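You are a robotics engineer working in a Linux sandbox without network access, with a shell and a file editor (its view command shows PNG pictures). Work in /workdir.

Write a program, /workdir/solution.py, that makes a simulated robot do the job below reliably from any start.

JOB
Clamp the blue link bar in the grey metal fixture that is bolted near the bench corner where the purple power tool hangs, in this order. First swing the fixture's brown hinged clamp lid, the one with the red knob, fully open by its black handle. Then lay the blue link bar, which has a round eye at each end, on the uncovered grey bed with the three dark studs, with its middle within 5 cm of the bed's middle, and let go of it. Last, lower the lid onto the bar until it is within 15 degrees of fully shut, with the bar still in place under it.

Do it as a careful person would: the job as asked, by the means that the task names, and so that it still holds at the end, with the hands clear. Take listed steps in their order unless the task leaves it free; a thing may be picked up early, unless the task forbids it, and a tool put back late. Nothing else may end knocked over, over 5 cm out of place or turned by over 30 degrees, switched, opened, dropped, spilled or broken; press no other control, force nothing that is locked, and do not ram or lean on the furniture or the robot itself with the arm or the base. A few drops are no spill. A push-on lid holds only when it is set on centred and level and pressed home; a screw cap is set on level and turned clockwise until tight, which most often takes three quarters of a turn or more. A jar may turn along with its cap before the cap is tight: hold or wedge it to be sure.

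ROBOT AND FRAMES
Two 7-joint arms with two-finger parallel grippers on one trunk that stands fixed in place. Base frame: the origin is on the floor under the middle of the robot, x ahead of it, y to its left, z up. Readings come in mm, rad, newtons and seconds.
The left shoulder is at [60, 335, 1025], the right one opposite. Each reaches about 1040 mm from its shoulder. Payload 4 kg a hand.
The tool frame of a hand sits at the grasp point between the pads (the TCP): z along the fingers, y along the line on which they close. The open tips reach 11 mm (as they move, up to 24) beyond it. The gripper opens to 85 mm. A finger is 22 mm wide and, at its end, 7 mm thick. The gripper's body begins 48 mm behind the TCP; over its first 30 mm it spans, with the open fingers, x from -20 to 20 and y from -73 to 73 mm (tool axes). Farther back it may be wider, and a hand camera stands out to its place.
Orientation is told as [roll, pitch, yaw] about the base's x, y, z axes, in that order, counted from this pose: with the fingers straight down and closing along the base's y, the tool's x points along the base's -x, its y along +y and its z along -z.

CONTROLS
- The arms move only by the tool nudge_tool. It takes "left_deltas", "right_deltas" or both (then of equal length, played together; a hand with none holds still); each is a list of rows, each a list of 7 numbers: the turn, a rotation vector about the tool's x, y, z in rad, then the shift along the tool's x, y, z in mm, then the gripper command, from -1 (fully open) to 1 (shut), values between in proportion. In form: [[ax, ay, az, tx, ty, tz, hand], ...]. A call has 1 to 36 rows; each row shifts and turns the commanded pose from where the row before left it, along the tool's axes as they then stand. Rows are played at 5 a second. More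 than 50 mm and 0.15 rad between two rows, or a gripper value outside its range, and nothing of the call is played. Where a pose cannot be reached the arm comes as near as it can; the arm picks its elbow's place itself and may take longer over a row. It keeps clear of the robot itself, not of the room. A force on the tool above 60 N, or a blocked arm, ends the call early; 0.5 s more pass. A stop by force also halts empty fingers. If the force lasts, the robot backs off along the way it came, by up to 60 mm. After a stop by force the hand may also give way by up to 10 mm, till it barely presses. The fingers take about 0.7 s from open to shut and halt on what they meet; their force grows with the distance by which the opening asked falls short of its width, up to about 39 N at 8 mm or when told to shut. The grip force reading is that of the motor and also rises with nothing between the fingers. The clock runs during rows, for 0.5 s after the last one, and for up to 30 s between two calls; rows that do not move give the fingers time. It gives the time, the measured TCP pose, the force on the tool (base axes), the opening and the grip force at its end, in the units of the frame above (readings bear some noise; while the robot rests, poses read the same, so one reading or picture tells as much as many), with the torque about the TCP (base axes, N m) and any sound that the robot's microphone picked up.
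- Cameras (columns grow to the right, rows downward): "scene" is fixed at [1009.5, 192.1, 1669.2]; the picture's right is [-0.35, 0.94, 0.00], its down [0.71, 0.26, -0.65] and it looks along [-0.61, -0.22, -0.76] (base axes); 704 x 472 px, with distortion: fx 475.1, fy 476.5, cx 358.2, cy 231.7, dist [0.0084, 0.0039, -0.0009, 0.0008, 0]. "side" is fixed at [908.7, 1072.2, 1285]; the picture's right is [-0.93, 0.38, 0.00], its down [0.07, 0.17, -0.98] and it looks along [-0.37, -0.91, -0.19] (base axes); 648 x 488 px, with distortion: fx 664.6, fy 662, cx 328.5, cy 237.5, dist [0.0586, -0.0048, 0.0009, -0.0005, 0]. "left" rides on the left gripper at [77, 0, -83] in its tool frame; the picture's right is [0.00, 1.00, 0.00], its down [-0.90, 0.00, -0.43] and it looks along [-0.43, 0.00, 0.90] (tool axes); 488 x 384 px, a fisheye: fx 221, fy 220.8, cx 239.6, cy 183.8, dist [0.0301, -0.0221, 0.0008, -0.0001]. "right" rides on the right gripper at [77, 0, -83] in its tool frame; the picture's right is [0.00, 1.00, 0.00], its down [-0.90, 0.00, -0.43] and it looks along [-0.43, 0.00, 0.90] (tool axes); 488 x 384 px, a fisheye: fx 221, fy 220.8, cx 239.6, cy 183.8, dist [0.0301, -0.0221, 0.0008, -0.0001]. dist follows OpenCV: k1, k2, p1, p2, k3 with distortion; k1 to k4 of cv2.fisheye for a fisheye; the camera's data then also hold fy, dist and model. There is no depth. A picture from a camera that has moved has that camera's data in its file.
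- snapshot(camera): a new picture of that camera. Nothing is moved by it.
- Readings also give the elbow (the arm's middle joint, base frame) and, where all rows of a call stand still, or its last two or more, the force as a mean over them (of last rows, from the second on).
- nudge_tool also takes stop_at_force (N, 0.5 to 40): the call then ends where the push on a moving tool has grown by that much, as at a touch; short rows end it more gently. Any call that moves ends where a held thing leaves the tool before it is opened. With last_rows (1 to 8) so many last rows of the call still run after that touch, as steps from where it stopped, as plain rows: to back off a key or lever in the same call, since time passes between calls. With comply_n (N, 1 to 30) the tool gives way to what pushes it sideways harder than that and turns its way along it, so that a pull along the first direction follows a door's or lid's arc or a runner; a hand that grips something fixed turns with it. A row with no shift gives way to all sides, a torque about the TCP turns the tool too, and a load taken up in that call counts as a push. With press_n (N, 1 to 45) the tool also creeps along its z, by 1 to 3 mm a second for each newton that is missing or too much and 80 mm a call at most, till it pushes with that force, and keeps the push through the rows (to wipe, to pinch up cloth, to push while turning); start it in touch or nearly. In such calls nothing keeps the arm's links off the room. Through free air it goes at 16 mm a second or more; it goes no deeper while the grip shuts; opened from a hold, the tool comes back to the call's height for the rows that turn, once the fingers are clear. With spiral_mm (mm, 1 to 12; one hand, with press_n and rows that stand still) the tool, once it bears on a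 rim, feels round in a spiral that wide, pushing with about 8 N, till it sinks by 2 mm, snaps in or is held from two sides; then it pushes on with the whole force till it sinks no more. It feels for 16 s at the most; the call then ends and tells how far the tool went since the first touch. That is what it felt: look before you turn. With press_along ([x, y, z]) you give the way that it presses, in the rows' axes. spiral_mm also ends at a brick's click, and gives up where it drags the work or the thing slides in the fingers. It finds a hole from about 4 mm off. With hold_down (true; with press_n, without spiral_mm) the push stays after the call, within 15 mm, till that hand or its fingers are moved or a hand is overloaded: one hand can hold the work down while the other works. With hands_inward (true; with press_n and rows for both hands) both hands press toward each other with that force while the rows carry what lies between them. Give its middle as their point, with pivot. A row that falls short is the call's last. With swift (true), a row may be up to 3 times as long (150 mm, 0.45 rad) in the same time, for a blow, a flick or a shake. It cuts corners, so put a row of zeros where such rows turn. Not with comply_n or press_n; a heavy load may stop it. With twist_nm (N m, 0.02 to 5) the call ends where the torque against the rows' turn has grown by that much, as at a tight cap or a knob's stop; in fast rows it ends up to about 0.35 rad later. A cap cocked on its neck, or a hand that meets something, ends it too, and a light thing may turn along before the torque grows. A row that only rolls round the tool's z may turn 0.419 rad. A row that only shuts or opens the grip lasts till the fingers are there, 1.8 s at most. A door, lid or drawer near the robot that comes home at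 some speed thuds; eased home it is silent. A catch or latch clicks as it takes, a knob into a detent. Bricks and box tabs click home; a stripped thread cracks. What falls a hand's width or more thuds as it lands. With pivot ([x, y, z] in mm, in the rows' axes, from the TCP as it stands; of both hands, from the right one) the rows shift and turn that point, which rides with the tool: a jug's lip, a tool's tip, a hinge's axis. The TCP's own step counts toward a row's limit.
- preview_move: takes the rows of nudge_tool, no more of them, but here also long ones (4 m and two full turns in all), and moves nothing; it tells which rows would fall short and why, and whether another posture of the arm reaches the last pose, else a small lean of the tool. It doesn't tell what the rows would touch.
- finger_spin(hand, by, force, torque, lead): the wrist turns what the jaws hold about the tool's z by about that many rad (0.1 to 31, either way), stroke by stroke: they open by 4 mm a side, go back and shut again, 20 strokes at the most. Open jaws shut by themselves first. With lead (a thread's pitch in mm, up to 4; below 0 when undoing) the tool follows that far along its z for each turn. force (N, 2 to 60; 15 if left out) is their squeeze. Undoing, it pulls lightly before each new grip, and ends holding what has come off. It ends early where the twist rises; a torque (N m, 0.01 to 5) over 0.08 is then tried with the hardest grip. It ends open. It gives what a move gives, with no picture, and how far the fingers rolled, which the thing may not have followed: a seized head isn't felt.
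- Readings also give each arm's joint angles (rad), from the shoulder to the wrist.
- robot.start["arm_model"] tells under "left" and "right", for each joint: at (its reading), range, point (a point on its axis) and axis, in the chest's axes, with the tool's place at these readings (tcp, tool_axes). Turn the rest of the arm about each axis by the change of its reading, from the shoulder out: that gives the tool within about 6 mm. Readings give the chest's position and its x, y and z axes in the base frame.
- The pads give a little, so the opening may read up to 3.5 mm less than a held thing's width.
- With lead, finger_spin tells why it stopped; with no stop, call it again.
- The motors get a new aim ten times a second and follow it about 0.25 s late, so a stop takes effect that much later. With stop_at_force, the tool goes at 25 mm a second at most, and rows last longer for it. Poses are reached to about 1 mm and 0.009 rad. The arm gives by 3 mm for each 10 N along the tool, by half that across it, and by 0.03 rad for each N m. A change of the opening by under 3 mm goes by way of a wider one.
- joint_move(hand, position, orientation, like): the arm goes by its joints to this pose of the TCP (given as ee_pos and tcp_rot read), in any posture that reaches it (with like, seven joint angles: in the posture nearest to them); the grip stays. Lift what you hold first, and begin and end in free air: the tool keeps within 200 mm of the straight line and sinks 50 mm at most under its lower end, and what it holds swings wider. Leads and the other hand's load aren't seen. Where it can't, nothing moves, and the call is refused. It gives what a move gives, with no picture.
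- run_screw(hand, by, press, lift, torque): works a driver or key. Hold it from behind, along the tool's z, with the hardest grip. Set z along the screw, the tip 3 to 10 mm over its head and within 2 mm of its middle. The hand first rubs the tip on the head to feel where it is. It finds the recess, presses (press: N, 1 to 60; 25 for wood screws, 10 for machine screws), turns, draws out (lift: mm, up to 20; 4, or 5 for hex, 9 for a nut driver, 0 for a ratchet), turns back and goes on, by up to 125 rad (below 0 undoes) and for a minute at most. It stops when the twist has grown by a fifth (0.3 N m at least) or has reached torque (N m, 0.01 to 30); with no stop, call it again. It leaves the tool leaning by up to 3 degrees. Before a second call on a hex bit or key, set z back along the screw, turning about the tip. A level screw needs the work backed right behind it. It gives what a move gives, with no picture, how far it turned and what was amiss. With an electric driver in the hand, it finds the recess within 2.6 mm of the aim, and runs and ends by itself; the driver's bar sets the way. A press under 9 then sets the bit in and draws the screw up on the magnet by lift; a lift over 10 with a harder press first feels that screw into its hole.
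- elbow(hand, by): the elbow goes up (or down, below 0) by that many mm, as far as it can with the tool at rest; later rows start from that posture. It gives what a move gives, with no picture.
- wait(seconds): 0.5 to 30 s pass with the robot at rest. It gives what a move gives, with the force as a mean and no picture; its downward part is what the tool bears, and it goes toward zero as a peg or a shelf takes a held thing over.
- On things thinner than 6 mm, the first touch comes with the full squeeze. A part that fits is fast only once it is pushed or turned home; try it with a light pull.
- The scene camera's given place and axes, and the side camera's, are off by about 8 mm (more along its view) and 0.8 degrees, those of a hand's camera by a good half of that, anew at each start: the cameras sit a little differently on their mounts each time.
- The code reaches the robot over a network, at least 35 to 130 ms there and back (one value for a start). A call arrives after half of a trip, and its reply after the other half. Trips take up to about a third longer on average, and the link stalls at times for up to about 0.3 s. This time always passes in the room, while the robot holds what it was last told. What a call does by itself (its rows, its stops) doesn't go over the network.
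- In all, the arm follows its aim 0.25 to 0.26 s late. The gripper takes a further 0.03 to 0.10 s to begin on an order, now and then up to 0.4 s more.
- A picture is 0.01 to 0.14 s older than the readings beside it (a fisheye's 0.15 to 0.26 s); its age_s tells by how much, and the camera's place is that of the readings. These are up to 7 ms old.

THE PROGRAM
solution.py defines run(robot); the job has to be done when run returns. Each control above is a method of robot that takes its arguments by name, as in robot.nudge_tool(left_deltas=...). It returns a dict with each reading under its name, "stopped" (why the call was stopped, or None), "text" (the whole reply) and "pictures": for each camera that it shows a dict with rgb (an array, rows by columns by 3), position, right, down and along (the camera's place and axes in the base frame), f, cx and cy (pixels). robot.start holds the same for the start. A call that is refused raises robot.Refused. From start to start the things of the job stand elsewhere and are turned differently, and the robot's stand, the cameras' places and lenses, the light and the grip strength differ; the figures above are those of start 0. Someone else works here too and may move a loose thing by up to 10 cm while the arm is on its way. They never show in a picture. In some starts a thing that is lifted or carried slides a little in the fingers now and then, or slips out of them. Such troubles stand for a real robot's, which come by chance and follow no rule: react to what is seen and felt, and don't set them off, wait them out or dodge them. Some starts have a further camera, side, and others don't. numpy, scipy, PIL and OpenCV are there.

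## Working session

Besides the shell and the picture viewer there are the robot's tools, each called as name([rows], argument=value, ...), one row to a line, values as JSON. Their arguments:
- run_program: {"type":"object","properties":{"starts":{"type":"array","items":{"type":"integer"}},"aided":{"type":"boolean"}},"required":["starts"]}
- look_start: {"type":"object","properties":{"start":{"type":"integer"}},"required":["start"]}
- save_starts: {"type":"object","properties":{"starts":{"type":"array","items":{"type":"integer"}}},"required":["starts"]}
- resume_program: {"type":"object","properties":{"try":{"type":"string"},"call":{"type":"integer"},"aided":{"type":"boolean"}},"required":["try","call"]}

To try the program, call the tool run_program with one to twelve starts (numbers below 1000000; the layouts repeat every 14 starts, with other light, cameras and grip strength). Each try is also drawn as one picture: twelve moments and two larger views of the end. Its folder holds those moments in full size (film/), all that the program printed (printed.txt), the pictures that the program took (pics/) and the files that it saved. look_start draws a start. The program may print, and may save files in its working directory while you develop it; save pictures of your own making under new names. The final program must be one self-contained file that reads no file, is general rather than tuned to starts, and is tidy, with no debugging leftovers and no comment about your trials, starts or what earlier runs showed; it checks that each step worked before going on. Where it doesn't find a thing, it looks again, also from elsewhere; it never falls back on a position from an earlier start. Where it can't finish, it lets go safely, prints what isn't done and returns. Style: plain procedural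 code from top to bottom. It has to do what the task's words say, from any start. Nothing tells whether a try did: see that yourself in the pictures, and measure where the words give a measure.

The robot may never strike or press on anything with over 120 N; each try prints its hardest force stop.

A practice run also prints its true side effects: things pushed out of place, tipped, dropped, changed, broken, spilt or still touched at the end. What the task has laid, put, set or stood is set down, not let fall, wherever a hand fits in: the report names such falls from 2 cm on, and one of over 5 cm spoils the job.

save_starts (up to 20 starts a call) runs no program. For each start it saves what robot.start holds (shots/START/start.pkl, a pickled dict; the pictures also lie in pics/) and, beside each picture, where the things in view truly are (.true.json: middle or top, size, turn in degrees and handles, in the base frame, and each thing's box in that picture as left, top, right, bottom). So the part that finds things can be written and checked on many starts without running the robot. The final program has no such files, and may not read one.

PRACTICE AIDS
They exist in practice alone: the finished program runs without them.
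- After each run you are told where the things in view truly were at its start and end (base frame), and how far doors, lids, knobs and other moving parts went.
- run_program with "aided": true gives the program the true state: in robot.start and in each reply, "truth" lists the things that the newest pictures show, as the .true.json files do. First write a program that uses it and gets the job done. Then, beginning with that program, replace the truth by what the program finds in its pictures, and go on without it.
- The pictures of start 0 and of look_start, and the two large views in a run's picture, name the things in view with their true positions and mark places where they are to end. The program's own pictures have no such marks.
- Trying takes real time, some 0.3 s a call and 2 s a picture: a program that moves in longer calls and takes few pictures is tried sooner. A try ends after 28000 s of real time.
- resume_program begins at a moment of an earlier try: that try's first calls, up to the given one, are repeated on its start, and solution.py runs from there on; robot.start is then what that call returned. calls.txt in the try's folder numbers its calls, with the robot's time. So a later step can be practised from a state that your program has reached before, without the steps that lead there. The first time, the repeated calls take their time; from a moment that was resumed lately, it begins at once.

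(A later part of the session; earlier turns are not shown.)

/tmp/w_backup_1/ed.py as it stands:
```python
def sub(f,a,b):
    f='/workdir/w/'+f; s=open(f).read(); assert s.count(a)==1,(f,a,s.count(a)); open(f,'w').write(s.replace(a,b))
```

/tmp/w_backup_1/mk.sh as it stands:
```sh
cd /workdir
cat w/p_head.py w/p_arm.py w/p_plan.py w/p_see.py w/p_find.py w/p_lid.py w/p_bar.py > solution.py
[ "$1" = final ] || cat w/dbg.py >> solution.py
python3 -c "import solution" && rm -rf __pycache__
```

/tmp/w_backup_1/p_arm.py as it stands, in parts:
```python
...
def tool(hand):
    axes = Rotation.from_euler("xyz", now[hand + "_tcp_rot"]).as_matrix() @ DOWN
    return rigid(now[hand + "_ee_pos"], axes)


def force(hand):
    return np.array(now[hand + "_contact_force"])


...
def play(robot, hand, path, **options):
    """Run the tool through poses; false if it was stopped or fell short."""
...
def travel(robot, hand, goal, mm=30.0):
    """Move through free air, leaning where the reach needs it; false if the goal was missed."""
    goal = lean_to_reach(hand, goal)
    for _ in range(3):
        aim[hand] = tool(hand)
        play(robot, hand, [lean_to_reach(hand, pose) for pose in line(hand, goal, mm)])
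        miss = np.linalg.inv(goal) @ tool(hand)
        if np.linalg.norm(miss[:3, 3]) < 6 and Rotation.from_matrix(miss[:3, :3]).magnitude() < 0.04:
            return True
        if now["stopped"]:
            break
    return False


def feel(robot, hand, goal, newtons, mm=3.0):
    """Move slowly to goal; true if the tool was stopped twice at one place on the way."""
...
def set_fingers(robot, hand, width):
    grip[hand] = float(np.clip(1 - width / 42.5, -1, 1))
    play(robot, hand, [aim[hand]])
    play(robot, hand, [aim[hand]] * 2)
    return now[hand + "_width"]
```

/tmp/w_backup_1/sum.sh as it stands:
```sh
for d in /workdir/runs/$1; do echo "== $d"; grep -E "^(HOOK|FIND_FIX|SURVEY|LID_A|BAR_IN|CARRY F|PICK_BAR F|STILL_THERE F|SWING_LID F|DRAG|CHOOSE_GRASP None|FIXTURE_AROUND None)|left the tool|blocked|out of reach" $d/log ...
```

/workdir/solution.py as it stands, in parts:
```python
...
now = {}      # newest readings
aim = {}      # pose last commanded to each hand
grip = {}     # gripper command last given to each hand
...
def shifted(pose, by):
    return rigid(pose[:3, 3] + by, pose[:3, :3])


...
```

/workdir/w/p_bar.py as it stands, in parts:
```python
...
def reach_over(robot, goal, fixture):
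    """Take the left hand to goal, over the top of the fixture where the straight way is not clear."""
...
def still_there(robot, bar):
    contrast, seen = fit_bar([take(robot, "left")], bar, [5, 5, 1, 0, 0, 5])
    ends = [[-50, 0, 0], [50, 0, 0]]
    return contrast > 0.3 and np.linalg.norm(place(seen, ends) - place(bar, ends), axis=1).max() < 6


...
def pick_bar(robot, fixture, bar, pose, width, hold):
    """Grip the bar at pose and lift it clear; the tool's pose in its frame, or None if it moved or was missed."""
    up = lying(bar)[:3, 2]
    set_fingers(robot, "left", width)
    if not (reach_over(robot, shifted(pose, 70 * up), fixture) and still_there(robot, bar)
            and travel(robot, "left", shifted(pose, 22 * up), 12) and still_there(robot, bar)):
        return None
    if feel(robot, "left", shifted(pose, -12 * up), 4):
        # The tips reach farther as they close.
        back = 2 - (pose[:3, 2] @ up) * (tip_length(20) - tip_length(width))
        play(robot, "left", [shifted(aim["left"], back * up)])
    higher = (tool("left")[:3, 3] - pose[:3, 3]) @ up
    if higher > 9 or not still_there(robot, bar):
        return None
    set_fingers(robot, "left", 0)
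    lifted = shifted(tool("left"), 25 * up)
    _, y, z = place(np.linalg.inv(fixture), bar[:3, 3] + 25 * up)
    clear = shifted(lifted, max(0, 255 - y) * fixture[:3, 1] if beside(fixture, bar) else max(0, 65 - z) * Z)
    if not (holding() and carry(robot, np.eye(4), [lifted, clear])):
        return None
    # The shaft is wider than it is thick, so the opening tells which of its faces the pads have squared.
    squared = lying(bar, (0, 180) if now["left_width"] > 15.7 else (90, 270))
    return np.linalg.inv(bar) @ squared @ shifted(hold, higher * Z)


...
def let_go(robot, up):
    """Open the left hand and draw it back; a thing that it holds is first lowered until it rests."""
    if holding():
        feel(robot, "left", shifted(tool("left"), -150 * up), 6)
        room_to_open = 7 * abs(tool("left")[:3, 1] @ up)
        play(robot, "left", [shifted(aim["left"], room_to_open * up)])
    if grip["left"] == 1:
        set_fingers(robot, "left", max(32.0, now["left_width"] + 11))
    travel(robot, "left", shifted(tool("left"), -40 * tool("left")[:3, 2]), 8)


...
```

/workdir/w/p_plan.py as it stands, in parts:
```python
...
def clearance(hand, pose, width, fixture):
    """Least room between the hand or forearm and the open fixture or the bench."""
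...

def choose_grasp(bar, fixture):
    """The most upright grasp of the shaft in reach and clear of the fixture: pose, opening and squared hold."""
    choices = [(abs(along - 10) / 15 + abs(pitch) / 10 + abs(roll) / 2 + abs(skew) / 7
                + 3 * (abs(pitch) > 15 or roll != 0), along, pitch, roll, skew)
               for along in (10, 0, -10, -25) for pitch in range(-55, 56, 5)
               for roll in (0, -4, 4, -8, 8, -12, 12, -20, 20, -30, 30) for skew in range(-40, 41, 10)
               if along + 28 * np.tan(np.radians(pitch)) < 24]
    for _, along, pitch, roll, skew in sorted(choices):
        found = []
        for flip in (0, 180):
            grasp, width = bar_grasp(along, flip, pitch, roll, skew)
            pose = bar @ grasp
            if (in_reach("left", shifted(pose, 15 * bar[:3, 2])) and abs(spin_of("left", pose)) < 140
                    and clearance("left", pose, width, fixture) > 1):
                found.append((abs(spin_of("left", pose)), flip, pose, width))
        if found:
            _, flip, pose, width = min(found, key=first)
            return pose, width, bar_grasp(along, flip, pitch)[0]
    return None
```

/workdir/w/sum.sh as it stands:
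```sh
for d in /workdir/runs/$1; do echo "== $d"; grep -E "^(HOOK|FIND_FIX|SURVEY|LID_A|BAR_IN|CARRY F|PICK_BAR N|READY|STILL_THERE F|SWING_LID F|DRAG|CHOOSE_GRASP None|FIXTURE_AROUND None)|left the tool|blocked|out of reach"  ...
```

```bash
cd /workdir; bash w/sum.sh '011_start106' | cut -c1-110 | grep -v "READY\|SURV"; bash w/sum.sh '011_start5' | grep -v "READY\|SURV"| cut -c1-110 | head -24; grep -n -B6 -A2 "60 N\|above" runs/011_start106/log.txt | cut -c1-170 | head -30
```

```text
== /workdir/runs/011_start106
FIND_FIXTURE [[469.9,-36.5,942] yaw-45.1 tilt0] TRUE [[470,-36,942]]
LID_ANGLE (97,pic) TRUE [95]
BAR_IN [[707.9,179,907.7] yaw140.4 tilt0]F[15,321,-34] TRUE [[707,180,907],140,0]
BAR_IN [[607.5,-51.8,981.8] yaw44.2 tilt20]F[108,87,40] TRUE [[608,-51,982],44,21]
HOOK drop 0.7 True [ 75. 115.  61.] -> [ 37. 157.  -6.] 85 156
BAR_IN [[607.2,47.8,939.9] yaw39.5 tilt46.2]F[37,157,-2] TRUE [[606,49,937],40,156]
CHOOSE_GRASP None 
DRAG_BAR True 
BAR_IN [[631.7,49.1,947.4] yaw58.1 tilt49.7]F[54,175,5] TRUE [[631,50,948],59,135]
PICK_BAR None 
BAR_IN None TRUE [[593,60,943],99,138]
BAR_IN [[593.5,58.8,943.6] yaw97.9 tilt54.4]F[20,155,2] TRUE [[593,60,943],99,138]
PICK_BAR None 
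BAR_IN [[593.6,59,943.8] yaw98.2 tilt56.3]F[20,155,2] TRUE [[593,60,943],99,138]
DRAG_BAR True 
BAR_IN [[594.1,58.9,943.8] yaw93.9 tilt35.4]F[20,155,2] TRUE [[594,60,943],94,144]
BAR_IN [[699.3,136,914.5] yaw-141.6 tilt89.3]F[40,284,-28] TRUE [[699,137,914],-142,90]
BAR_IN [[693.5,136.4,907.7] yaw-132.8 tilt0]F[35,280,-34] TRUE [[693,137,907],-133,0]
STILL_THERE False 
PICK_BAR None 
BAR_IN [[765.2,128.6,907.7] yaw-131.3 tilt0]F[92,326,-34] TRUE [[765,129,907],-131,0]
BAR_IN [[607.6,-52.4,981.9] yaw43.3 tilt20]F[108,86,40] TRUE [[608,-51,982],43,21]
HOOK recovered
HOOK drop 1.4 True [ 61. 182.  59.] -> [ 47. 228. -29.] 8 90
BAR_IN [[664.1,90.9,914.8] yaw-36.9 tilt89.7]F[47,227,-27] TRUE [[664,92,914],-37,90]
BAR_IN [[693.4,133.1,907.7] yaw49 tilt0]F[38,278,-34] TRUE [[693,134,907],49,0]
BAR_IN [[604.9,-55.3,982] yaw42.9 tilt20]F[109,82,40] TRUE [[605,-54,982],43,21]
HOOK recovered
HOOK drop 1 True [ 61. 128.  59.] -> [ 40. 149.  -9.] 80 28
BAR_IN [[602.9,40.5,936.5] yaw35.2 tilt32.3]F[39,149,-6] TRUE [[603,41,934],35,28]
BAR_IN [[602.3,-57.5,981.9] yaw44 tilt20]F[108,79,40] TRUE [[603,-57,982],44,21]
HOOK recovered
HOOK drop 0.85 True [ 68. 121.  60.] -> [ 27. 145.  -6.] 94 74
BAR_IN [[590,46,938.7] yaw49 tilt74.7]F[26,143,-3] TRUE [[591,47,937],49,74]
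PICK_BAR None 
BAR_IN None TRUE [[599,43,938],36,88]
BAR_IN [[598.6,41.9,941.8] yaw36.1 tilt89.8]F[35,147,-0] TRUE [[599,43,938],36,88]
BAR_IN [[701.1,125.2,914.5] yaw135.5 tilt90]F[49,278,-27] TRUE [[701,126,914],135,90]
BAR_IN [[700,129.5,907.7] yaw41.3 tilt0]F[45,280,-34] TRUE [[700,131,907],41,0]
BAR_IN [[604.8,-54.9,981.8] yaw43.6 tilt20]F[108,83,40] TRUE [[606,-54,982],44,21]
HOOK recovered
LID_ANGLE (3,pic) TRUE [2.9]
== /workdir/runs/011_start5
FIND_FIXTURE [[505.2,-72.5,942.4] yaw-44.8 tilt0] TRUE [[506,-71,942]]
LID_ANGLE (97,pic) TRUE [95]
BAR_IN [[732.3,79.3,908.2] yaw137.3 tilt0]F[54,268,-34] TRUE [[731,81,907],137,0]
BAR_IN [[642.4,-87.2,982.1] yaw45 tilt20]F[108,86,40] TRUE [[643,-87,981],45,21]
HOOK drop 0.7 True [ 75. 115.  61.] -> [ 27. 151.  -4.] 113 146
BAR_IN [[630.7,15,940.4] yaw67.9 tilt28.4]F[28,150,-2] TRUE [[630,16,939],68,146]
BAR_IN [[737.9,93.6,915.6] yaw137.6 tilt6.1]F[48,282,-27] TRUE [[738,94,914],137,173]
BAR_IN [[748.2,85.2,915.6] yaw-129.1 tilt8.2]F[62,283,-27] TRUE [[748,85,914],-130,173]
BAR_IN [[750.9,83,916] yaw-130.6 tilt8.2]F[65,283,-26] TRUE [[751,83,914],-131,173]
BAR_IN [[749.7,81.2,916.2] yaw-130.1 tilt8.2]F[65,281,-26] TRUE [[749,81,914],-131,173]
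BAR_IN [[750.4,83.6,916.3] yaw-126.7 tilt8.1]F[64,284,-26] TRUE [[750,84,914],-127,173]
BAR_IN [[748.7,84.4,916.2] yaw-128.6 tilt8.1]F[62,283,-26] TRUE [[748,85,914],-129,173]
BAR_IN [[748.9,85.7,915.7] yaw-128.2 tilt7.9]F[62,284,-27] TRUE [[748,86,914],-129,173]
BAR_IN [[750.3,85.6,915.9] yaw-128.1 tilt8.2]F[63,285,-26] TRUE [[750,86,914],-129,173]
BAR_IN [[751.6,82.8,915.6] yaw-127.8 tilt7.7]F[66,284,-27] TRUE [[751,83,914],-128,173]
BAR_IN [[752.4,82.6,916.4] yaw-130.4 tilt7.8]F[66,284,-26] TRUE [[752,83,914],-131,173]
  #513 l1 t720.4 p[64.2,270.5,-16] F[0.1,0.3,1.2] w21.1 j-29  ['stopped in row 1 (left hand): the held thing l
BAR_IN [[749.9,84,915.8] yaw-127.5 tilt8.2]F[64,283,-27] TRUE [[749,84,914],-128,173]
BAR_IN [[750.9,84.4,915.6] yaw-126.9 tilt7.9]F[64,284,-27] TRUE [[750,85,914],-127,173]
BAR_IN [[752.8,81.9,915.8] yaw-127.9 tilt7.7]F[67,284,-27] TRUE [[752,82,914],-128,173]
BAR_IN [[742.7,88.1,915.6] yaw-130.3 tilt7.9]F[56,281,-27] TRUE [[742,88,914],-131,173]
BAR_IN [[751.9,83.2,916] yaw-129.9 tilt8.3]F[66,284,-26] TRUE [[752,83,914],-130,173]
HOOK FAILED the bar did not come to lie on the bed
203-BAR_IN [[593.5, 58.8, 943.6] yaw97.9 tilt54.4]F[20.0, 155.0, 2.0] TRUE [[593.0, 60.0, 943.0], 99.0, 138]
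204-CHOOSE_GRASP ([[583.2, 44.4, 982.5] yaw-49.0 tilt15.7]F[23.0, 137.0, 40.0], 62.00, [[-36.3, 0.0, 20.5] yaw180.0 tilt30.0]F[-383.0, -333.0, -922.0]) 
205-  #212 l1 t313.6 p[-106.1, 178.2, 204.4] F[0.2, -0.1, 0.9] w62.0 j25  
206-  #213 l2 t314.5 p[-106.1, 178.2, 204.5] F[0.0, -0.1, 0.3] w62.0 j25  
207-  #214 l6 t316.3 p[-30.7, 120.5, 97.0] F[-7.7, 15.1, 19.0] w62.0 j31  
208-  #215 l1 t317.1 p[-30.7, 120.5, 95.8] F[-11.9, 26.1, 33.7] w62.0 j31  
209:  #216 l1 t318.2 p[-28.9, 119.9, 98.0] F[-3.9, 3.4, 7.0] w62.0 j32  ['stops so far: 1, the hardest at 60 N', 'stopped in row 1 (left hand): the force on the tool pass
210-PICK_BAR None 
211:  #217 l6 t320.0 p[-39.0, 120.9, 133.4] F[-0.3, 0.3, -0.3] w62.0 j30  ['stops so far: 1, the hardest at 60 N']
212-  #219 snap left
213:  #220 l5 t323.2 p[-9.6, 185.5, 147.1] F[-1.3, 0.2, 0.7] w62.0 j14  ['stops so far: 1, the hardest at 60 N']
214-  #222 snap left
215:  #223 l5 t326.3 p[8.0, 116.3, 150.6] F[0.0, 0.2, 0.4] w62.0 j1  ['stops so far: 1, the hardest at 60 N']
216-  #225 snap left
217:  #226 l5 t329.3 p[-58.2, 175.1, 190.8] F[0.4, 0.6, -0.4] w62.0 j23  ['stops so far: 1, the hardest at 60 N']
218-  #228 snap left
219-BAR_IN [[593.6, 59.0, 943.8] yaw98.2 tilt56.3]F[20.0, 155.0, 2.0] TRUE [[593.0, 60.0, 943.0], 99.0, 138]
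220-CHOOSE_GRASP ([[587.1, 40.8, 981.6] yaw-44.0 tilt7.7]F[28.0, 138.0, 40.0], 62.00, [[-39.5, 0.0, 19.8] yaw180.0 tilt40.0]F[-385.0, -335.0, -922.0]) 
221:  #229 l1 t338.4 p[-58.4, 175.7, 190.6] F[-0.9, -0.5, -0.6] w0.0 j23  ['stops so far: 1, the hardest at 60 N']
222:  #230 l2 t339.3 p[-58.4, 175.7, 190.6] F[0.6, 0.0, 0.6] w0.0 j23  ['stops so far: 1, the hardest at 60 N']
223:  #231 l14 t342.7 p[-0.3, 170.2, 49.4] F[0.3, -0.1, 0.2] w0.0 j104  ['stops so far: 1, the hardest at 60 N']
224:  #232 l15 t345.2 p[0.2, 169.2, 28.4] F[-0.6, 0.9, 1.2] w0.0 j104 4 ['stops so far: 1, the hardest at 60 N', 'stopped in row 10 (left hand): the force on the tool cha
225:  #233 l7 t346.4 p[-0.3, 169.4, 28.0] F[-1.7, 0.0, 1.9] w0.0 j105 4 ['stops so far: 1, the hardest at 60 N', 'stopped in row 3 (left hand): the force on the tool chan
226:  #234 l15 t350.0 p[-0.4, 220.3, -8.3] F[0.1, 0.3, 0.8] w0.0 j108  ['stops so far: 1, the hardest at 60 N']
227:  #235 l2 t350.9 p[0.4, 220.8, 40.2] F[0.3, -0.7, 0.1] w0.0 j106  ['stops so far: 1, the hardest at 60 N']
228:  #236 l1 t352.1 p[0.4, 220.8, 40.3] F[0.7, 0.4, 0.1] w40.1 j106  ['stops so far: 1, the hardest at 60 N']
229:  #237 l2 t353.0 p[0.4, 220.8, 40.3] F[-0.8, -0.4, -0.3] w40.1 j106  ['stops so far: 1, the hardest at 60 N']
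230-DRAG_BAR True 
231-  #239 snap left
232:  #240 l14 t358.1 p[-11.2, 188.6, 147.4] F[-0.1, 0.3, 0.8] w40.1 j14  ['stops so far: 1, the hardest at 60 N']
```

```bash
cd /workdir; cat > /tmp/e.py <<'EOF'
exec(open('/workdir/w/ed.py').read())
sub('p_arm.py','''        if now["stopped"]:
            break
    return False
''','''        if now["stopped"] or np.linalg.norm(force(hand)) > 10:
            break
    return False
''')
sub('p_plan.py','''def choose_grasp(bar, fixture):''','''def approach(pose, up):
    """The two poses at which the hand halts on its way down to a grasp."""
    return shifted(pose, 22 * up + 48 * Z), shifted(pose, 22 * up)


def choose_grasp(bar, fixture):''')
sub('p_plan.py','''                    and clearance("left", pose, width, fixture) > 1):''',
'''                    and all(clearance("left", p, width, fixture) > 1 for p in (pose, *approach(pose, bar[:3, 2])))):''')
sub('p_bar.py','''    set_fingers(robot, "left", width)
    if not (reach_over(robot, shifted(pose, 70 * up), fixture) and still_there(robot, bar)
            and travel(robot, "left", shifted(pose, 22 * up), 12) and still_there(robot, bar)):
        return None
    if feel(robot, "left", shifted(pose, -12 * up), 4):
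''','''    above, near = approach(pose, up)
    set_fingers(robot, "left", width)
    if not (reach_over(robot, above, fixture) and still_there(robot, bar)
            and travel(robot, "left", near, 12) and still_there(robot, bar)):
        return None
    # A flat bar is taken as low as the tips get; a rolled one by their very ends, so that it can tip off them.
    if feel(robot, "left", shifted(pose, (-12 if bar[:3, 2] @ up > 0.5 else 2) * up), 4):
''')
sub('p_bar.py','''        room_to_open = 7 * abs(tool("left")[:3, 1] @ up)
        play(robot, "left", [shifted(aim["left"], room_to_open * up)])
    if grip["left"] == 1:
        set_fingers(robot, "left", max(32.0, now["left_width"] + 11))
''','''    if grip["left"] == 1:
        set_fingers(robot, "left", now["left_width"] + 12 - 6 * abs(tool("left")[:3, 1] @ up))
''')
EOF
python3 /tmp/e.py; bash w/mk.sh; (echo "SCEN=[0.7,0.75,0.95]"; cat w/hook.py) >> solution.py; python3 -c "import solution"; rm -rf __pycache__
```

```text
(no output)
```

run_program(starts=[5,104], aided=true)

```text
start 5: the program ran to its end; ended at 1417 s after 1026 calls; force stops 0; side effects: none; picture: runs/012_start5/film.png
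truly, at the start (base frame, mm): near fixture clamp middle [589.0, -75.0, 988.0], turned to -0.0 degrees (shut 0.0, open 95.0); link arm middle [731.0, 81.0, 907.0], turned 137.0 degrees; near fixture middle [641.0, -85.0, 970.0], turned -45.0 degrees; purple nutrunner bit middle [316.0, -244.0, 889.0], turned to 0.0 degrees (shut 0.0, open 360.0); near fixture swing stop middle [747.0, -59.0, 1043.0], turned to -90.0 degrees (shut -90.0, open 0.0); angle nutrunner middle [471.0, -400.0, 826.0], turned -45.0 degrees; sensor lead middle [729.0, -163.0, 931.0]; purple nutrunner trigger middle [558.0, -487.0, 857.0], turned to -0.0 degrees (shut 0.0, open 8.0)
truly, at the end (base frame, mm): near fixture clamp middle [577.0, -63.0, 1005.0], turned to 17.5 degrees (shut 0.0, open 95.0); link arm middle [738.0, 119.0, 907.0], turned 148.0 degrees; near fixture middle [641.0, -85.0, 970.0], turned -45.0 degrees; near fixture swing stop middle [747.0, -59.0, 1043.0], turned to -90.0 degrees (shut -90.0, open 0.0); blue link arm bush middle [702.0, 143.0, 920.0], slid to 0.0 (shut 0.0, open 10.0); round sensor connector middle [883.0, 83.0, 907.0], turned -45.0 degrees; purple nutrunner bit middle [316.0, -244.0, 889.0], turned to 0.0 degrees (shut 0.0, open 360.0); red tag middle [812.0, 327.0, 879.0], turned -45.0 degrees; sensor lead middle [729.0, -163.0, 931.0]; angle nutrunner middle [471.0, -400.0, 826.0], turned -45.0 degrees; black sensor bracket middle [879.0, -206.0, 1003.0], turned -45.0 degrees; purple nutrunner trigger middle [558.0, -487.0, 857.0], turned to -0.0 degrees (shut 0.0, open 8.0)
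truly, parts that move: near fixture clamp turns from 0 (shut) to 95 (open) degrees: -0 at the start, -0 to 95 on the way, 17.5 at the end; purple nutrunner bit turns from 0 (shut) to 360 (open) degrees: 0 at the start, 0 to 0 on the way, 0 at the end; near fixture swing stop turns from -90 (shut) to 0 (open) degrees: -90 at the start, -90 to -90 on the way, -90 at the end; purple nutrunner trigger turns from 0 (shut) to 8 (open) degrees: -0 at the start, -0 to -0 on the way, -0 at the end; blue link arm bush slides from 0 (shut) to 10 (open) mm: 0 at the start, 0 to 0 on the way, 0 at the end
Not done: laying the bar on the bed, lowering the lid onto the bar (the bar did not come to lie on the bed).

start 104: the program ran to its end; ended at 1400 s after 993 calls; force stops 0; side effects: none; picture: runs/012_start104/film.png
truly, at the start (base frame, mm): near fixture clamp middle [589.0, -75.0, 988.0], turned to -0.0 degrees (shut 0.0, open 95.0); link arm middle [688.0, 131.0, 907.0], turned -17.0 degrees; near fixture middle [641.0, -85.0, 970.0], turned -45.0 degrees; purple nutrunner bit middle [316.0, -244.0, 889.0], turned to 0.0 degrees (shut 0.0, open 360.0)
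truly, at the end (base frame, mm): near fixture clamp middle [587.0, -73.0, 991.0], turned to 2.7 degrees (shut 0.0, open 95.0); link arm middle [641.0, -89.0, 981.0], turned 45.0 degrees; near fixture middle [641.0, -85.0, 970.0], turned -45.0 degrees; purple nutrunner bit middle [316.0, -244.0, 889.0], turned to 0.0 degrees (shut 0.0, open 360.0); angle nutrunner middle [471.0, -400.0, 826.0], turned -45.0 degrees; purple nutrunner trigger middle [558.0, -487.0, 857.0], turned to -0.0 degrees (shut 0.0, open 8.0)
truly, parts that move: near fixture clamp turns from 0 (shut) to 95 (open) degrees: -0 at the start, -0 to 95 on the way, 2.7 at the end; purple nutrunner bit turns from 0 (shut) to 360 (open) degrees: 0 at the start, 0 to 0 on the way, 0 at the end; near fixture swing stop turns from -90 (shut) to 0 (open) degrees: -90 at the start, -90 to -90 on the way, -90 at the end; blue link arm bush slides from 0 (shut) to 10 (open) mm: 0 at the start, 0 to 0.3 on the way, 0.3 at the end; purple nutrunner trigger turns from 0 (shut) to 8 (open) degrees: -0 at the start, -0 to -0 on the way, -0 at the end
Done: the lid rests on the bar, about 2 degrees from fully shut.
```

```bash
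cd /workdir; bash w/sum.sh '012_*' | grep -v "READY\|SURV"| sed -E 's/BAR_IN \[\[[^]]*\] /B /; s/TRUE \[\[[^]]*\],/T /' | cut -c1-90
```

```text
== /workdir/runs/012_start104
FIND_FIXTURE [[505.6,-71.3,942.8] yaw-45.2 tilt0] TRUE [[506,-71,942]]
LID_ANGLE (97,pic) TRUE [95]
B yaw-16.4 tilt0]F[-15,271,-35] T -17,0]
  #88 l1 t136.9 p[-5.7,276,8.4] F[0.6,0.5,-0.5] w0.3 j3  ['stopped in row 1 (left hand): t
CARRY False 
PICK_BAR None 
B yaw-25.1 tilt0]F[-16,274,-35] T -25,0]
  #124 l7 t186.5 p[55.6,243.3,75.4] F[0.1,-1.3,0.3] w0 j-56  ['stopped in row 3 (left hand
CARRY False 
B yaw55.1 tilt8.6]F[49,285,-27] T 55,173]
B yaw-135.3 tilt60.1]F[47,281,-27] T -135,121]
B yaw141.9 tilt89.9]F[38,276,-27] T 142,90]
B yaw-134 tilt0]F[39,280,-35] T -134,0]
  #261 l31 t389.5 p[44,282.4,11.5] F[-0.3,0.9,0.1] w0.1 j45  ['stopped in row 20 (left han
CARRY False 
B yaw143 tilt0]F[54,283,-35] T 143,0]
B yaw44.9 tilt20]F[107,86,39] T 45,21]
HOOK drop 0.7 True [ 75. 115.  61.] -> [ 26. 138.  -4.] 92 79
B yaw-132.4 tilt89.4]F[24,137,-1] T 47,79]
B yaw25.9 tilt0]F[51,281,-35] T 26,0]
B yaw44.6 tilt20]F[108,83,39] T 45,21]
HOOK recovered
HOOK drop 0.75 True [ 73. 117.  61.] -> [ 30. 139.  -4.] 87 73
B yaw42.2 tilt73.7]F[29,138,-3] T 42,73]
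PICK_BAR None 
BAR_IN None T 22,64]
B yaw-155.7 tilt72.7]F[40,136,-2] T 22,64]
B yaw38.9 tilt0]F[36,282,-35] T 39,0]
B yaw44.5 tilt20]F[108,82,39] T 45,21]
HOOK recovered
HOOK drop 0.95 True [ 64. 126.  59.] -> [ 28. 146.  -9.] 95 28
B yaw49.7 tilt28.7]F[28,146,-8] T 50,28]
  #649 l4 t913.4 p[51.7,272.4,82.1] F[-0.7,0.3,0.7] w0 j-54  ['stopped in row 4 (left hand
CARRY False 
B yaw38.6 tilt89.8]F[77,266,-26] T 39,90]
  #678 l1 t950 p[76.7,268.4,18.6] F[-0.6,0.2,0.6] w0 j-39  ['stopped in row 1 (left hand):
CARRY False 
PICK_BAR None 
B yaw34.3 tilt8.7]F[46,277,-27] T 34,173]
  #707 l1 t988.9 p[45.4,278.9,18.6] F[-0.5,-0.2,-0.5] w0 j-52  ['stopped in row 1 (left ha
CARRY False 
PICK_BAR None 
B yaw35.7 tilt8.5]F[46,279,-28] T 36,173]
  #739 l34 t1034.3 p[25.4,271.7,10.1] F[1.4,-0.2,0.1] w0 j-147  ['stopped in row 34 (left 
CARRY False 
B yaw-160.8 tilt6.9]F[74,258,-28] T -161,173]
CARRY False 
B yaw-125.4 tilt7.2]F[79,273,-28] T -125,173]
B yaw-132.6 tilt60.1]F[49,280,-27] T -133,121]
B yaw134.5 tilt60.1]F[44,285,-27] T 135,121]
B yaw-136 tilt0]F[38,280,-35] T -136,0]
  #908 l31 t1267 p[44.2,293.1,8.9] F[0.4,-0.6,0.6] w0.1 j120  ['stopped in row 31 (left ha
CARRY False 
B yaw62.7 tilt0]F[59,286,-35] T 63,0]
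B yaw44.9 tilt20]F[108,83,39] T 45,21]
HOOK recovered
LID_ANGLE (2,pic) TRUE [2.7]
== /workdir/runs/012_start5
FIND_FIXTURE [[505.3,-72.3,942.6] yaw-44.8 tilt0] TRUE [[506,-71,942]]
LID_ANGLE (97,pic) TRUE [95]
B yaw137.2 tilt0]F[54,267,-35] T 137,0]
B yaw45.1 tilt20]F[108,86,39] T 45,21]
HOOK drop 0.7 True [ 75. 115.  61.] -> [ 26. 149.  -6.] 103 109
B yaw57.9 tilt74.3]F[25,149,-2] T 58,109]
PICK_BAR None 
B yaw57.8 tilt72.5]F[26,148,-3] T 58,109]
B yaw-128 tilt0]F[44,279,-35] T -128,0]
B yaw44.7 tilt20]F[108,85,39] T 45,21]
HOOK recovered
HOOK drop 0.75 True [ 73. 117.  61.] -> [ 41. 154. -10.] 80 27
B yaw34.9 tilt30.2]F[41,154,-7] T 35,27]
CARRY False 
B yaw45.1 tilt20]F[33,103,12] T 45,20]
PICK_BAR None 
B yaw44.8 tilt20]F[33,102,7] T 45,20]
CHOOSE_GRASP None 
DRAG_BAR True 
B yaw46 tilt35.3]F[30,133,-2] T 46,34]
PICK_BAR None 
B yaw-140.1 tilt81.9]F[34,120,4] T 34,36]
STILL_THERE False 
PICK_BAR None 
B yaw34.1 tilt32.8]F[36,133,-3] T 34,36]
DRAG_BAR True 
B yaw44.5 tilt30.3]F[31,152,-7] T 44,26]
CARRY False 
B yaw37.7 tilt28.4]F[38,152,-8] T 38,27]
B yaw45 tilt20]F[108,83,39] T 45,21]
HOOK recovered
HOOK drop 0.95 True [ 64. 126.  59.] -> [  5. 174. -27.] 164 121
B yaw119.2 tilt60]F[5,173,-26] T 119,121]
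  #580 l36 t841.7 p[20,310.1,-2] F[-0.2,-0.2,-0.7] w13.8 j144 6 ['the left forearm leant o
  #581 l36 t843.5 p[18.4,317.9,5.4] F[-0.7,-1,-0.8] w13.8 j145 6 ['the left forearm leant 
  #582 l36 t845.8 p[15.8,329.1,13.4] F[-0.2,-0.8,-0.9] w13.8 j146 6 ['the left forearm lea
  #583 l36 t848.5 p[15.3,337.1,18.1] F[0.2,0.2,-0.8] w13.8 j146 6 ['the left wrist leant o
  #595 l18 t905.7 p[-11.7,327.6,44.8] F[-0.8,0.2,-0.1] w21.6 j-175  ['left hand out of rea
B yaw-158.4 tilt0]F[-17,332,-35] T -159,0]
  #627 l27 t954.6 p[-5.5,311.1,7.8] F[-0.2,0,-0.6] w21.2 j175  ['left hand out of reach,ap
  #628 l19 t955.5 p[-5.9,310.2,7.5] F[-0.5,-0.5,-0.9] w21.2 j175  ['left hand out of reach
  #629 l19 t956.2 p[-6.1,309.3,6.8] F[-0.4,0.7,-0.4] w21.2 j175  ['left hand out of reach,
CARRY False 
  #634 l6 t963.4 p[1.7,307.4,-1.5] F[0.1,0.7,0] w31.9 j175  ['left hand out of reach,appro
  #635 l4 t964.4 p[0.7,306.8,7.1] F[-0.6,0.4,0] w31.9 j176  ['left hand out of reach,appro
  #636 l3 t965.5 p[1.3,306,13.8] F[0.6,-0.8,-0.1] w31.9 j175  ['left hand out of reach,app
B yaw153.6 tilt0]F[14,313,-35] T 154,0]
  #650 l4 t983.6 p[-2,310,55.8] F[0.2,0,0] w38 j176  ['left hand out of reach,approached a
  #651 l1 t984.4 p[-0.6,309.5,54.5] F[0.3,0,0.3] w38 j176  ['left hand out of reach,approa
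  #654 l5 t987 p[0.4,308.4,34.5] F[-0.1,0,0.3] w38 j175  ['left hand out of reach,approach
  #655 l3 t988 p[0.8,307.7,22.3] F[-0.6,0,-0.4] w38 j176  ['left hand out of reach,approac
  #656 l2 t988.9 p[1,307.6,8.9] F[-0.7,0.2,0.1] w38 j175  ['left hand out of reach,approac
  #666 l2 t999.6 p[0.5,307.4,-5] F[0.4,-0.1,-0.8] w21.2 j176  ['left hand out of reach,app
  #667 l1 t1000.4 p[0.1,307,1.3] F[-0.7,-0.1,-1] w21.2 j175  ['left hand out of reach,appr
  #668 l1 t1001.1 p[-0.4,306.9,3.2] F[-0.7,-0.7,0.6] w21.2 j175  ['left hand out of reach,
CARRY False 
PICK_BAR None 
  #673 l5 t1008.4 p[-2.9,306.7,15.4] F[-0.2,0.5,-0.1] w33.2 j175  ['left hand out of reach
  #674 l2 t1009.4 p[-3.5,306.1,20.2] F[-0.7,0.9,0.3] w33.2 j175  ['left hand out of reach,
B yaw153.7 tilt0]F[12,311,-35] T 154,0]
  #688 l4 t1026.4 p[-3.2,308.2,56.6] F[-0.7,0.2,0.3] w37.8 j176  ['left hand out of reach,
  #689 l1 t1027.1 p[-2.3,307.7,53.9] F[-0.4,0.2,-0.2] w37.8 j175  ['left hand out of reach
  #692 l5 t1029.8 p[-1,305.8,33] F[-0.3,0.1,-0.4] w37.8 j176  ['left hand out of reach,app
  #693 l3 t1030.7 p[-1.1,306.4,23.8] F[0,-0.4,0.6] w37.8 j176  ['left hand out of reach,ap
  #694 l2 t1031.5 p[-1,306.1,18.8] F[0.2,-0.7,0.8] w37.8 j175  ['left hand out of reach,ap
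PICK_BAR None 
  #695 l6 t1032.8 p[-4,305.8,38] F[-0.2,-0.6,0.2] w37.8 j175  ['left hand out of reach,app
  #696 l3 t1034 p[-4.5,305.5,49.5] F[0.2,0.7,-0.6] w37.8 j175  ['left hand out of reach,ap
  #697 l2 t1034.9 p[-4.4,304.3,53.8] F[0.3,0.2,0.2] w37.8 j175  ['left hand out of reach,a
B yaw153.9 tilt0]F[11,311,-35] T 154,0]
  #711 l4 t1051.6 p[-2.6,307.3,55.2] F[-0.3,-0.3,0.2] w37.8 j175  ['left hand out of reach
  #714 l5 t1054.2 p[-2.4,306.7,32.6] F[0,0.1,0.2] w37.8 j175  ['left hand out of reach,app
  #715 l3 t1055.1 p[-2.5,305.3,22.7] F[-0.7,-0.6,0.3] w37.8 j175  ['left hand out of reach
  #716 l2 t1055.9 p[-2,305.7,16.8] F[-0.2,-0.6,-0.3] w37.8 j175  ['left hand out of reach,
PICK_BAR None 
  #717 l6 t1057.2 p[-4,305.5,37] F[0.3,-0.2,0.2] w37.8 j175  ['left hand out of reach,appr
  #718 l3 t1058.2 p[-5.5,305,45.4] F[-0.3,0.3,-0.2] w37.8 j176  ['left hand out of reach,a
  #719 l2 t1059.2 p[-5.7,305.1,50.5] F[-0.8,-0.8,0.1] w37.8 j175  ['left hand out of reach
B yaw154 tilt0]F[12,311,-35] T 154,0]
  #733 l4 t1075.5 p[-4.7,309.2,55.5] F[-0.4,-0.2,0.5] w37.8 j175  ['left hand out of reach
  #734 l1 t1076.3 p[-2.3,308.4,54.4] F[-0.6,-0.4,0.4] w37.8 j176  ['left hand out of reach
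  #737 l5 t1079.1 p[-1.9,307.4,24] F[-0.2,-0.6,-0.4] w37.8 j175  ['left hand out of reach,
  #738 l2 t1080 p[-0.9,305.7,9.9] F[-0.5,-0.6,-0.6] w37.8 j175  ['left hand out of reach,a
  #748 l2 t1092.2 p[-0.6,307.3,-17] F[-0.4,-0.2,0.6] w21.2 j176  ['left hand out of reach,
  #749 l2 t1093.1 p[-1.4,306,-3.5] F[0.2,-0.1,-0.6] w21.2 j175  ['left hand out of reach,a
  #750 l1 t1093.9 p[-1.7,305.3,-0.5] F[1.2,1.1,-0.1] w21.2 j175  ['left hand out of reach,
CARRY False 
PICK_BAR None 
  #755 l5 t1100.8 p[-2.5,304.3,6.4] F[0.5,0.3,-1.2] w33.4 j175  ['left hand out of reach,a
  #756 l3 t1101.7 p[-2.1,303.6,13.3] F[0.7,-0.2,-0.6] w33.4 j175  ['left hand out of reach
  #757 l2 t1102.7 p[-3.6,304.1,17.7] F[0,-0.1,0.3] w33.4 j175  ['left hand out of reach,ap
B yaw154.8 tilt0]F[11,309,-35] T 155,0]
  #771 l4 t1119.3 p[-2.3,304.9,55.5] F[-0.4,-0.4,-0.4] w38.1 j175  ['left hand out of reac
  #774 l5 t1122.1 p[-0.6,305.5,25.4] F[0.2,1.3,-0.1] w38.1 j175  ['left hand out of reach,
  #775 l2 t1123.1 p[-0.6,303.8,12] F[0.5,-0.3,1] w38.1 j175  ['left hand out of reach,appr
  #776 l1 t1123.8 p[-0.4,304.3,8] F[0.6,-1,-0.9] w38.1 j175  ['left hand out of reach,appr
  #786 l2 t1134.7 p[0.7,303.3,1.5] F[0.1,0.6,-0.5] w21.2 j176  ['left hand out of reach,ap
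  #788 l1 t1136.4 p[0.3,305.2,7.3] F[0.3,-0.4,-0.4] w21.2 j175  ['left hand out of reach,a
  #791 l19 t1138.5 p[0.1,304.3,6.4] F[-1.5,0.7,-0.3] w21.2 j175  ['left hand out of reach,
  #792 l19 t1139.3 p[-1.4,303.7,6.5] F[0.4,-0.4,-1.2] w21.2 j176  ['left hand out of reach
  #793 l19 t1140.1 p[-1.6,302.6,6.2] F[0,-0.4,0.3] w21.2 j175  ['left hand out of reach,ap
CARRY False 
  #798 l5 t1147.1 p[5.3,301.5,1.8] F[-0.5,-0.6,-0.6] w32.5 j176  ['left hand out of reach,
  #799 l3 t1148.1 p[3.5,301,11] F[0.1,-0.3,0.1] w32.5 j175  ['left hand out of reach,appro
  #800 l2 t1148.8 p[3.7,301.1,14.6] F[-0.3,-0.2,0.1] w32.5 j176  ['left hand out of reach,
B yaw153.7 tilt0]F[16,305,-35] T 153,0]
  #814 l4 t1165.3 p[1.6,301.9,56.9] F[0.3,0.2,0.3] w38 j175  ['left hand out of reach,appr
  #815 l1 t1166.1 p[2.8,301.7,54.5] F[0.6,1,0.1] w38 j175  ['left hand out of reach,approa
  #818 l5 t1169.1 p[3.9,300.6,13] F[0.1,-0.2,0] w38 j175  ['left hand out of reach,approac
  #819 l1 t1169.9 p[3.9,300.6,9.9] F[-0.6,1,0.7] w38 j175  ['left hand out of reach,approa
  #829 l2 t1181.7 p[5.4,301.8,-11.4] F[-0.5,0.4,0] w21.4 j176  ['left hand out of reach,ap
  #830 l1 t1182.4 p[4.6,300.4,-0.1] F[-0.3,0.2,-0.7] w21.4 j176  ['left hand out of reach,
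  #831 l1 t1183.3 p[4.8,300,4.2] F[0.4,-0.1,-0.2] w21.4 j176  ['left hand out of reach,app
  #835 l19 t1186.4 p[3,299.4,5.6] F[0.2,-0.2,0.3] w21.4 j175  ['left hand out of reach,app
  #836 l19 t1187.2 p[2.7,298.4,5] F[1.1,-0.3,-1.1] w21.4 j175  ['left hand out of reach,ap
  #837 l18 t1187.9 p[2.5,297.3,4.9] F[-0.2,0,-1.1] w21.4 j175  ['left hand out of reach,ap
CARRY False 
  #842 l6 t1194.8 p[10.3,297,-9.1] F[-0.4,0.3,0.4] w33.3 j175  ['left hand out of reach,ap
  #843 l5 t1196.5 p[8.4,295,-0.1] F[0.1,-0.5,-0.4] w33.3 j175  ['left hand out of reach,ap
  #844 l3 t1197.5 p[7.2,297,6.4] F[-0.5,0,0.6] w33.3 j175  ['left hand out of reach,approa
B yaw151.7 tilt0]F[23,301,-35] T 152,0]
  #858 l4 t1214.2 p[7.1,298.1,54.5] F[0.7,0.5,0.8] w37.9 j175  ['left hand out of reach,ap
  #875 l18 t1231 p[9.9,296.7,8.5] F[-0.1,0.6,-0.7] w21.4 j175  ['left hand out of reach,ap
  #876 l18 t1231.7 p[10.1,296.4,8.6] F[-0.1,0.1,-0.9] w21.4 j175  ['left hand out of reach
  #877 l18 t1232.5 p[10.1,296.4,8.5] F[0,-0.9,-1.4] w21.4 j175  ['left hand out of reach,a
CARRY False 
  #882 l5 t1239.5 p[17.4,296.8,-5.8] F[-0.3,0.6,0.9] w33.2 j176  ['left hand out of reach,
  #883 l4 t1240.7 p[13.6,297.5,7.2] F[-0.2,0.4,0] w33.2 j175  ['left hand out of reach,app
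  #884 l3 t1241.6 p[13,296.7,11.3] F[1,0.3,0] w33.2 j175  ['left hand out of reach,approac
B yaw147.9 tilt0]F[31,300,-35] T 148,0]
  #898 l4 t1260.7 p[5.3,299.1,63.7] F[1.2,0.3,-0.4] w37.9 j175  ['left hand out of reach,a
  #899 l1 t1261.5 p[5.5,299.1,62.2] F[0.6,0,0.1] w37.9 j175  ['left hand out of reach,appr
  #900 l1 t1262.2 p[6.3,298.2,61] F[-1.1,-0.4,-0.7] w37.9 j175  ['left hand out of reach,a
PICK_BAR None 
  #901 l6 t1263.2 p[3.5,297,71] F[-0.3,0.3,0.3] w37.9 j176  ['left hand out of reach,appro
  #902 l4 t1264.3 p[0.7,297.2,84] F[0.4,-0.3,0] w37.9 j175  ['left hand out of reach,appro
  #903 l3 t1265.1 p[-0.2,297.3,87.3] F[-0.2,-0.6,1.6] w37.9 j176  ['left hand out of reach
B yaw147.8 tilt0]F[31,300,-35] T 148,0]
  #917 l4 t1284.2 p[4.8,298.9,62.9] F[0,0.3,0.4] w37.9 j175  ['left hand out of reach,appr
  #918 l1 t1284.9 p[5.2,298.9,61.7] F[-0.3,-0.1,0.7] w37.9 j176  ['left hand out of reach,
  #919 l1 t1285.7 p[6.1,298.1,61.8] F[-0.6,-0.1,0.4] w37.9 j175  ['left hand out of reach,
PICK_BAR None 
  #920 l6 t1286.7 p[3.3,298.4,69.5] F[1.1,-0.4,0.4] w37.9 j176  ['left hand out of reach,a
  #921 l5 t1287.6 p[1.8,296.9,78] F[-0.3,0.1,-0.7] w37.9 j176  ['left hand out of reach,ap
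  #922 l3 t1288.4 p[0.3,297.7,82.6] F[-0.6,0.6,0.9] w37.9 j175  ['left hand out of reach,a
B yaw147.9 tilt0]F[31,300,-35] T 148,0]
  #936 l4 t1305 p[5.9,298.3,60.3] F[0.7,-0.3,0.2] w37.9 j175  ['left hand out of reach,app
  #937 l1 t1305.8 p[6.8,297.7,59.5] F[0.4,-0.4,-0.2] w37.9 j175  ['left hand out of reach,
  #938 l1 t1306.6 p[7.3,298.3,57] F[0.9,0.9,-0.3] w37.9 j175  ['left hand out of reach,app
PICK_BAR None 
  #939 l5 t1307.5 p[4.6,298,66] F[-0.3,-0.4,0.5] w37.9 j176  ['left hand out of reach,appr
  #940 l4 t1308.5 p[2.9,297.2,73.1] F[-0.2,0,0.9] w37.9 j176  ['left hand out of reach,app
  #941 l3 t1309.2 p[1.9,298,77.1] F[-1,0.1,0] w37.9 j175  ['left hand out of reach,approac
B yaw147.8 tilt0]F[31,300,-35] T 148,0]
  #955 l4 t1329.3 p[4.9,298.7,62.1] F[0.8,-0.1,-0.1] w37.9 j175  ['left hand out of reach,
  #956 l1 t1330.1 p[5.6,298.5,60.3] F[0.5,-0.5,0.4] w37.9 j175  ['left hand out of reach,a
  #957 l1 t1330.8 p[6.5,298.2,58.1] F[0.8,1,0.1] w37.9 j176  ['left hand out of reach,appr
PICK_BAR None 
  #958 l5 t1331.8 p[4.8,297.7,67.1] F[0.6,-0.9,0.3] w37.9 j176  ['left hand out of reach,a
  #959 l4 t1332.8 p[2.4,298,74.3] F[0.1,0.1,-0.8] w37.9 j176  ['left hand out of reach,app
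  #960 l3 t1333.5 p[0.8,297.7,78.2] F[-0.4,0.3,0.8] w37.9 j175  ['left hand out of reach,a
B yaw147.7 tilt0]F[31,300,-35] T 148,0]
  #974 l4 t1352.4 p[4.5,299.7,62.3] F[-0.8,-0.4,-1.2] w37.9 j175  ['left hand out of reach
  #975 l1 t1353.2 p[4.4,299.8,62.2] F[0.8,0,-0.4] w37.9 j175  ['left hand out of reach,app
  #976 l1 t1353.9 p[5.2,298.4,61.7] F[0.3,-0.2,-0.9] w37.9 j175  ['left hand out of reach,
PICK_BAR None 
  #977 l5 t1354.9 p[3.5,298.4,68.7] F[0.4,0.1,-0.3] w37.9 j175  ['left hand out of reach,a
  #978 l5 t1355.8 p[1.3,298.4,76.8] F[-0.3,-0.5,0.7] w37.9 j175  ['left hand out of reach,
  #979 l4 t1356.8 p[-0.7,298.2,81.9] F[0.3,0.3,-0.3] w37.9 j176  ['left hand out of reach,
B yaw147.9 tilt0]F[31,300,-35] T 148,0]
  #993 l4 t1377.5 p[6.7,298.4,60.1] F[0,-0.1,0.4] w37.9 j175  ['left hand out of reach,app
  #994 l1 t1378.3 p[6.9,297.6,58.5] F[0,-0.1,-1.1] w37.9 j175  ['left hand out of reach,ap
  #995 l1 t1379 p[6.7,298.5,57.2] F[0.9,0.2,0.2] w37.9 j175  ['left hand out of reach,appr
PICK_BAR None 
  #996 l5 t1380 p[5.3,299.5,64.2] F[-0.7,0.3,0.6] w37.9 j175  ['left hand out of reach,app
  #997 l5 t1381 p[3.3,298.8,72.8] F[1.1,0.6,0.1] w37.9 j176  ['left hand out of reach,appr
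  #998 l4 t1381.9 p[1.5,298.5,78.5] F[-0.2,0.1,-0.2] w37.9 j175  ['left hand out of reach,
B yaw147.7 tilt0]F[31,300,-35] T 148,0]
  #1012 l4 t1403.4 p[5.4,298.8,64.2] F[0,-0.7,-0.1] w37.9 j175  ['left hand out of reach,a
  #1013 l1 t1404.2 p[5.8,299.1,62.9] F[-0.3,-0.7,-0.5] w37.9 j176  ['left hand out of reac
  #1014 l1 t1405 p[5.3,298.2,61.9] F[0.5,-1.5,-0.1] w37.9 j175  ['left hand out of reach,a
PICK_BAR None 
  #1015 l6 t1406.3 p[1.1,296.8,80.5] F[0.5,-0.2,0.5] w37.9 j176  ['left hand out of reach,
  #1016 l3 t1407.4 p[-0.8,297.3,86.9] F[-0.6,-0.5,-0.2] w37.9 j175  ['left hand out of rea
  #1017 l2 t1408.3 p[-1.9,297.8,88.4] F[-0.4,0.3,0.7] w37.9 j175  ['left hand out of reach
HOOK FAILED the bar did not come to lie on the bed
  #1018 l5 t1409.2 p[-4.2,296.7,100.5] F[0.3,-0.3,0.1] w37.9 j176  ['left hand out of reac
  #1019 l4 t1410.2 p[-6.4,296.9,109.2] F[0,0.1,0] w37.9 j176  ['left hand out of reach,app
  #1020 l3 t1411.2 p[-7.9,296.6,113] F[0.1,0.3,0.2] w37.9 j176  ['left hand out of reach,a
  #1023 l5 t1414 p[-8.9,297.2,181.2] F[0.3,0.2,-0.1] w37.9 j176  ['left hand out of reach,
  #1024 l3 t1415.1 p[-10.4,297.6,206.6] F[-0.5,-0.6,0.2] w37.9 j176  ['left hand out of re
  #1025 l2 t1416.3 p[-10.6,297.5,228.8] F[-0.3,0.3,-0.3] w37.9 j175  ['left hand out of re
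```

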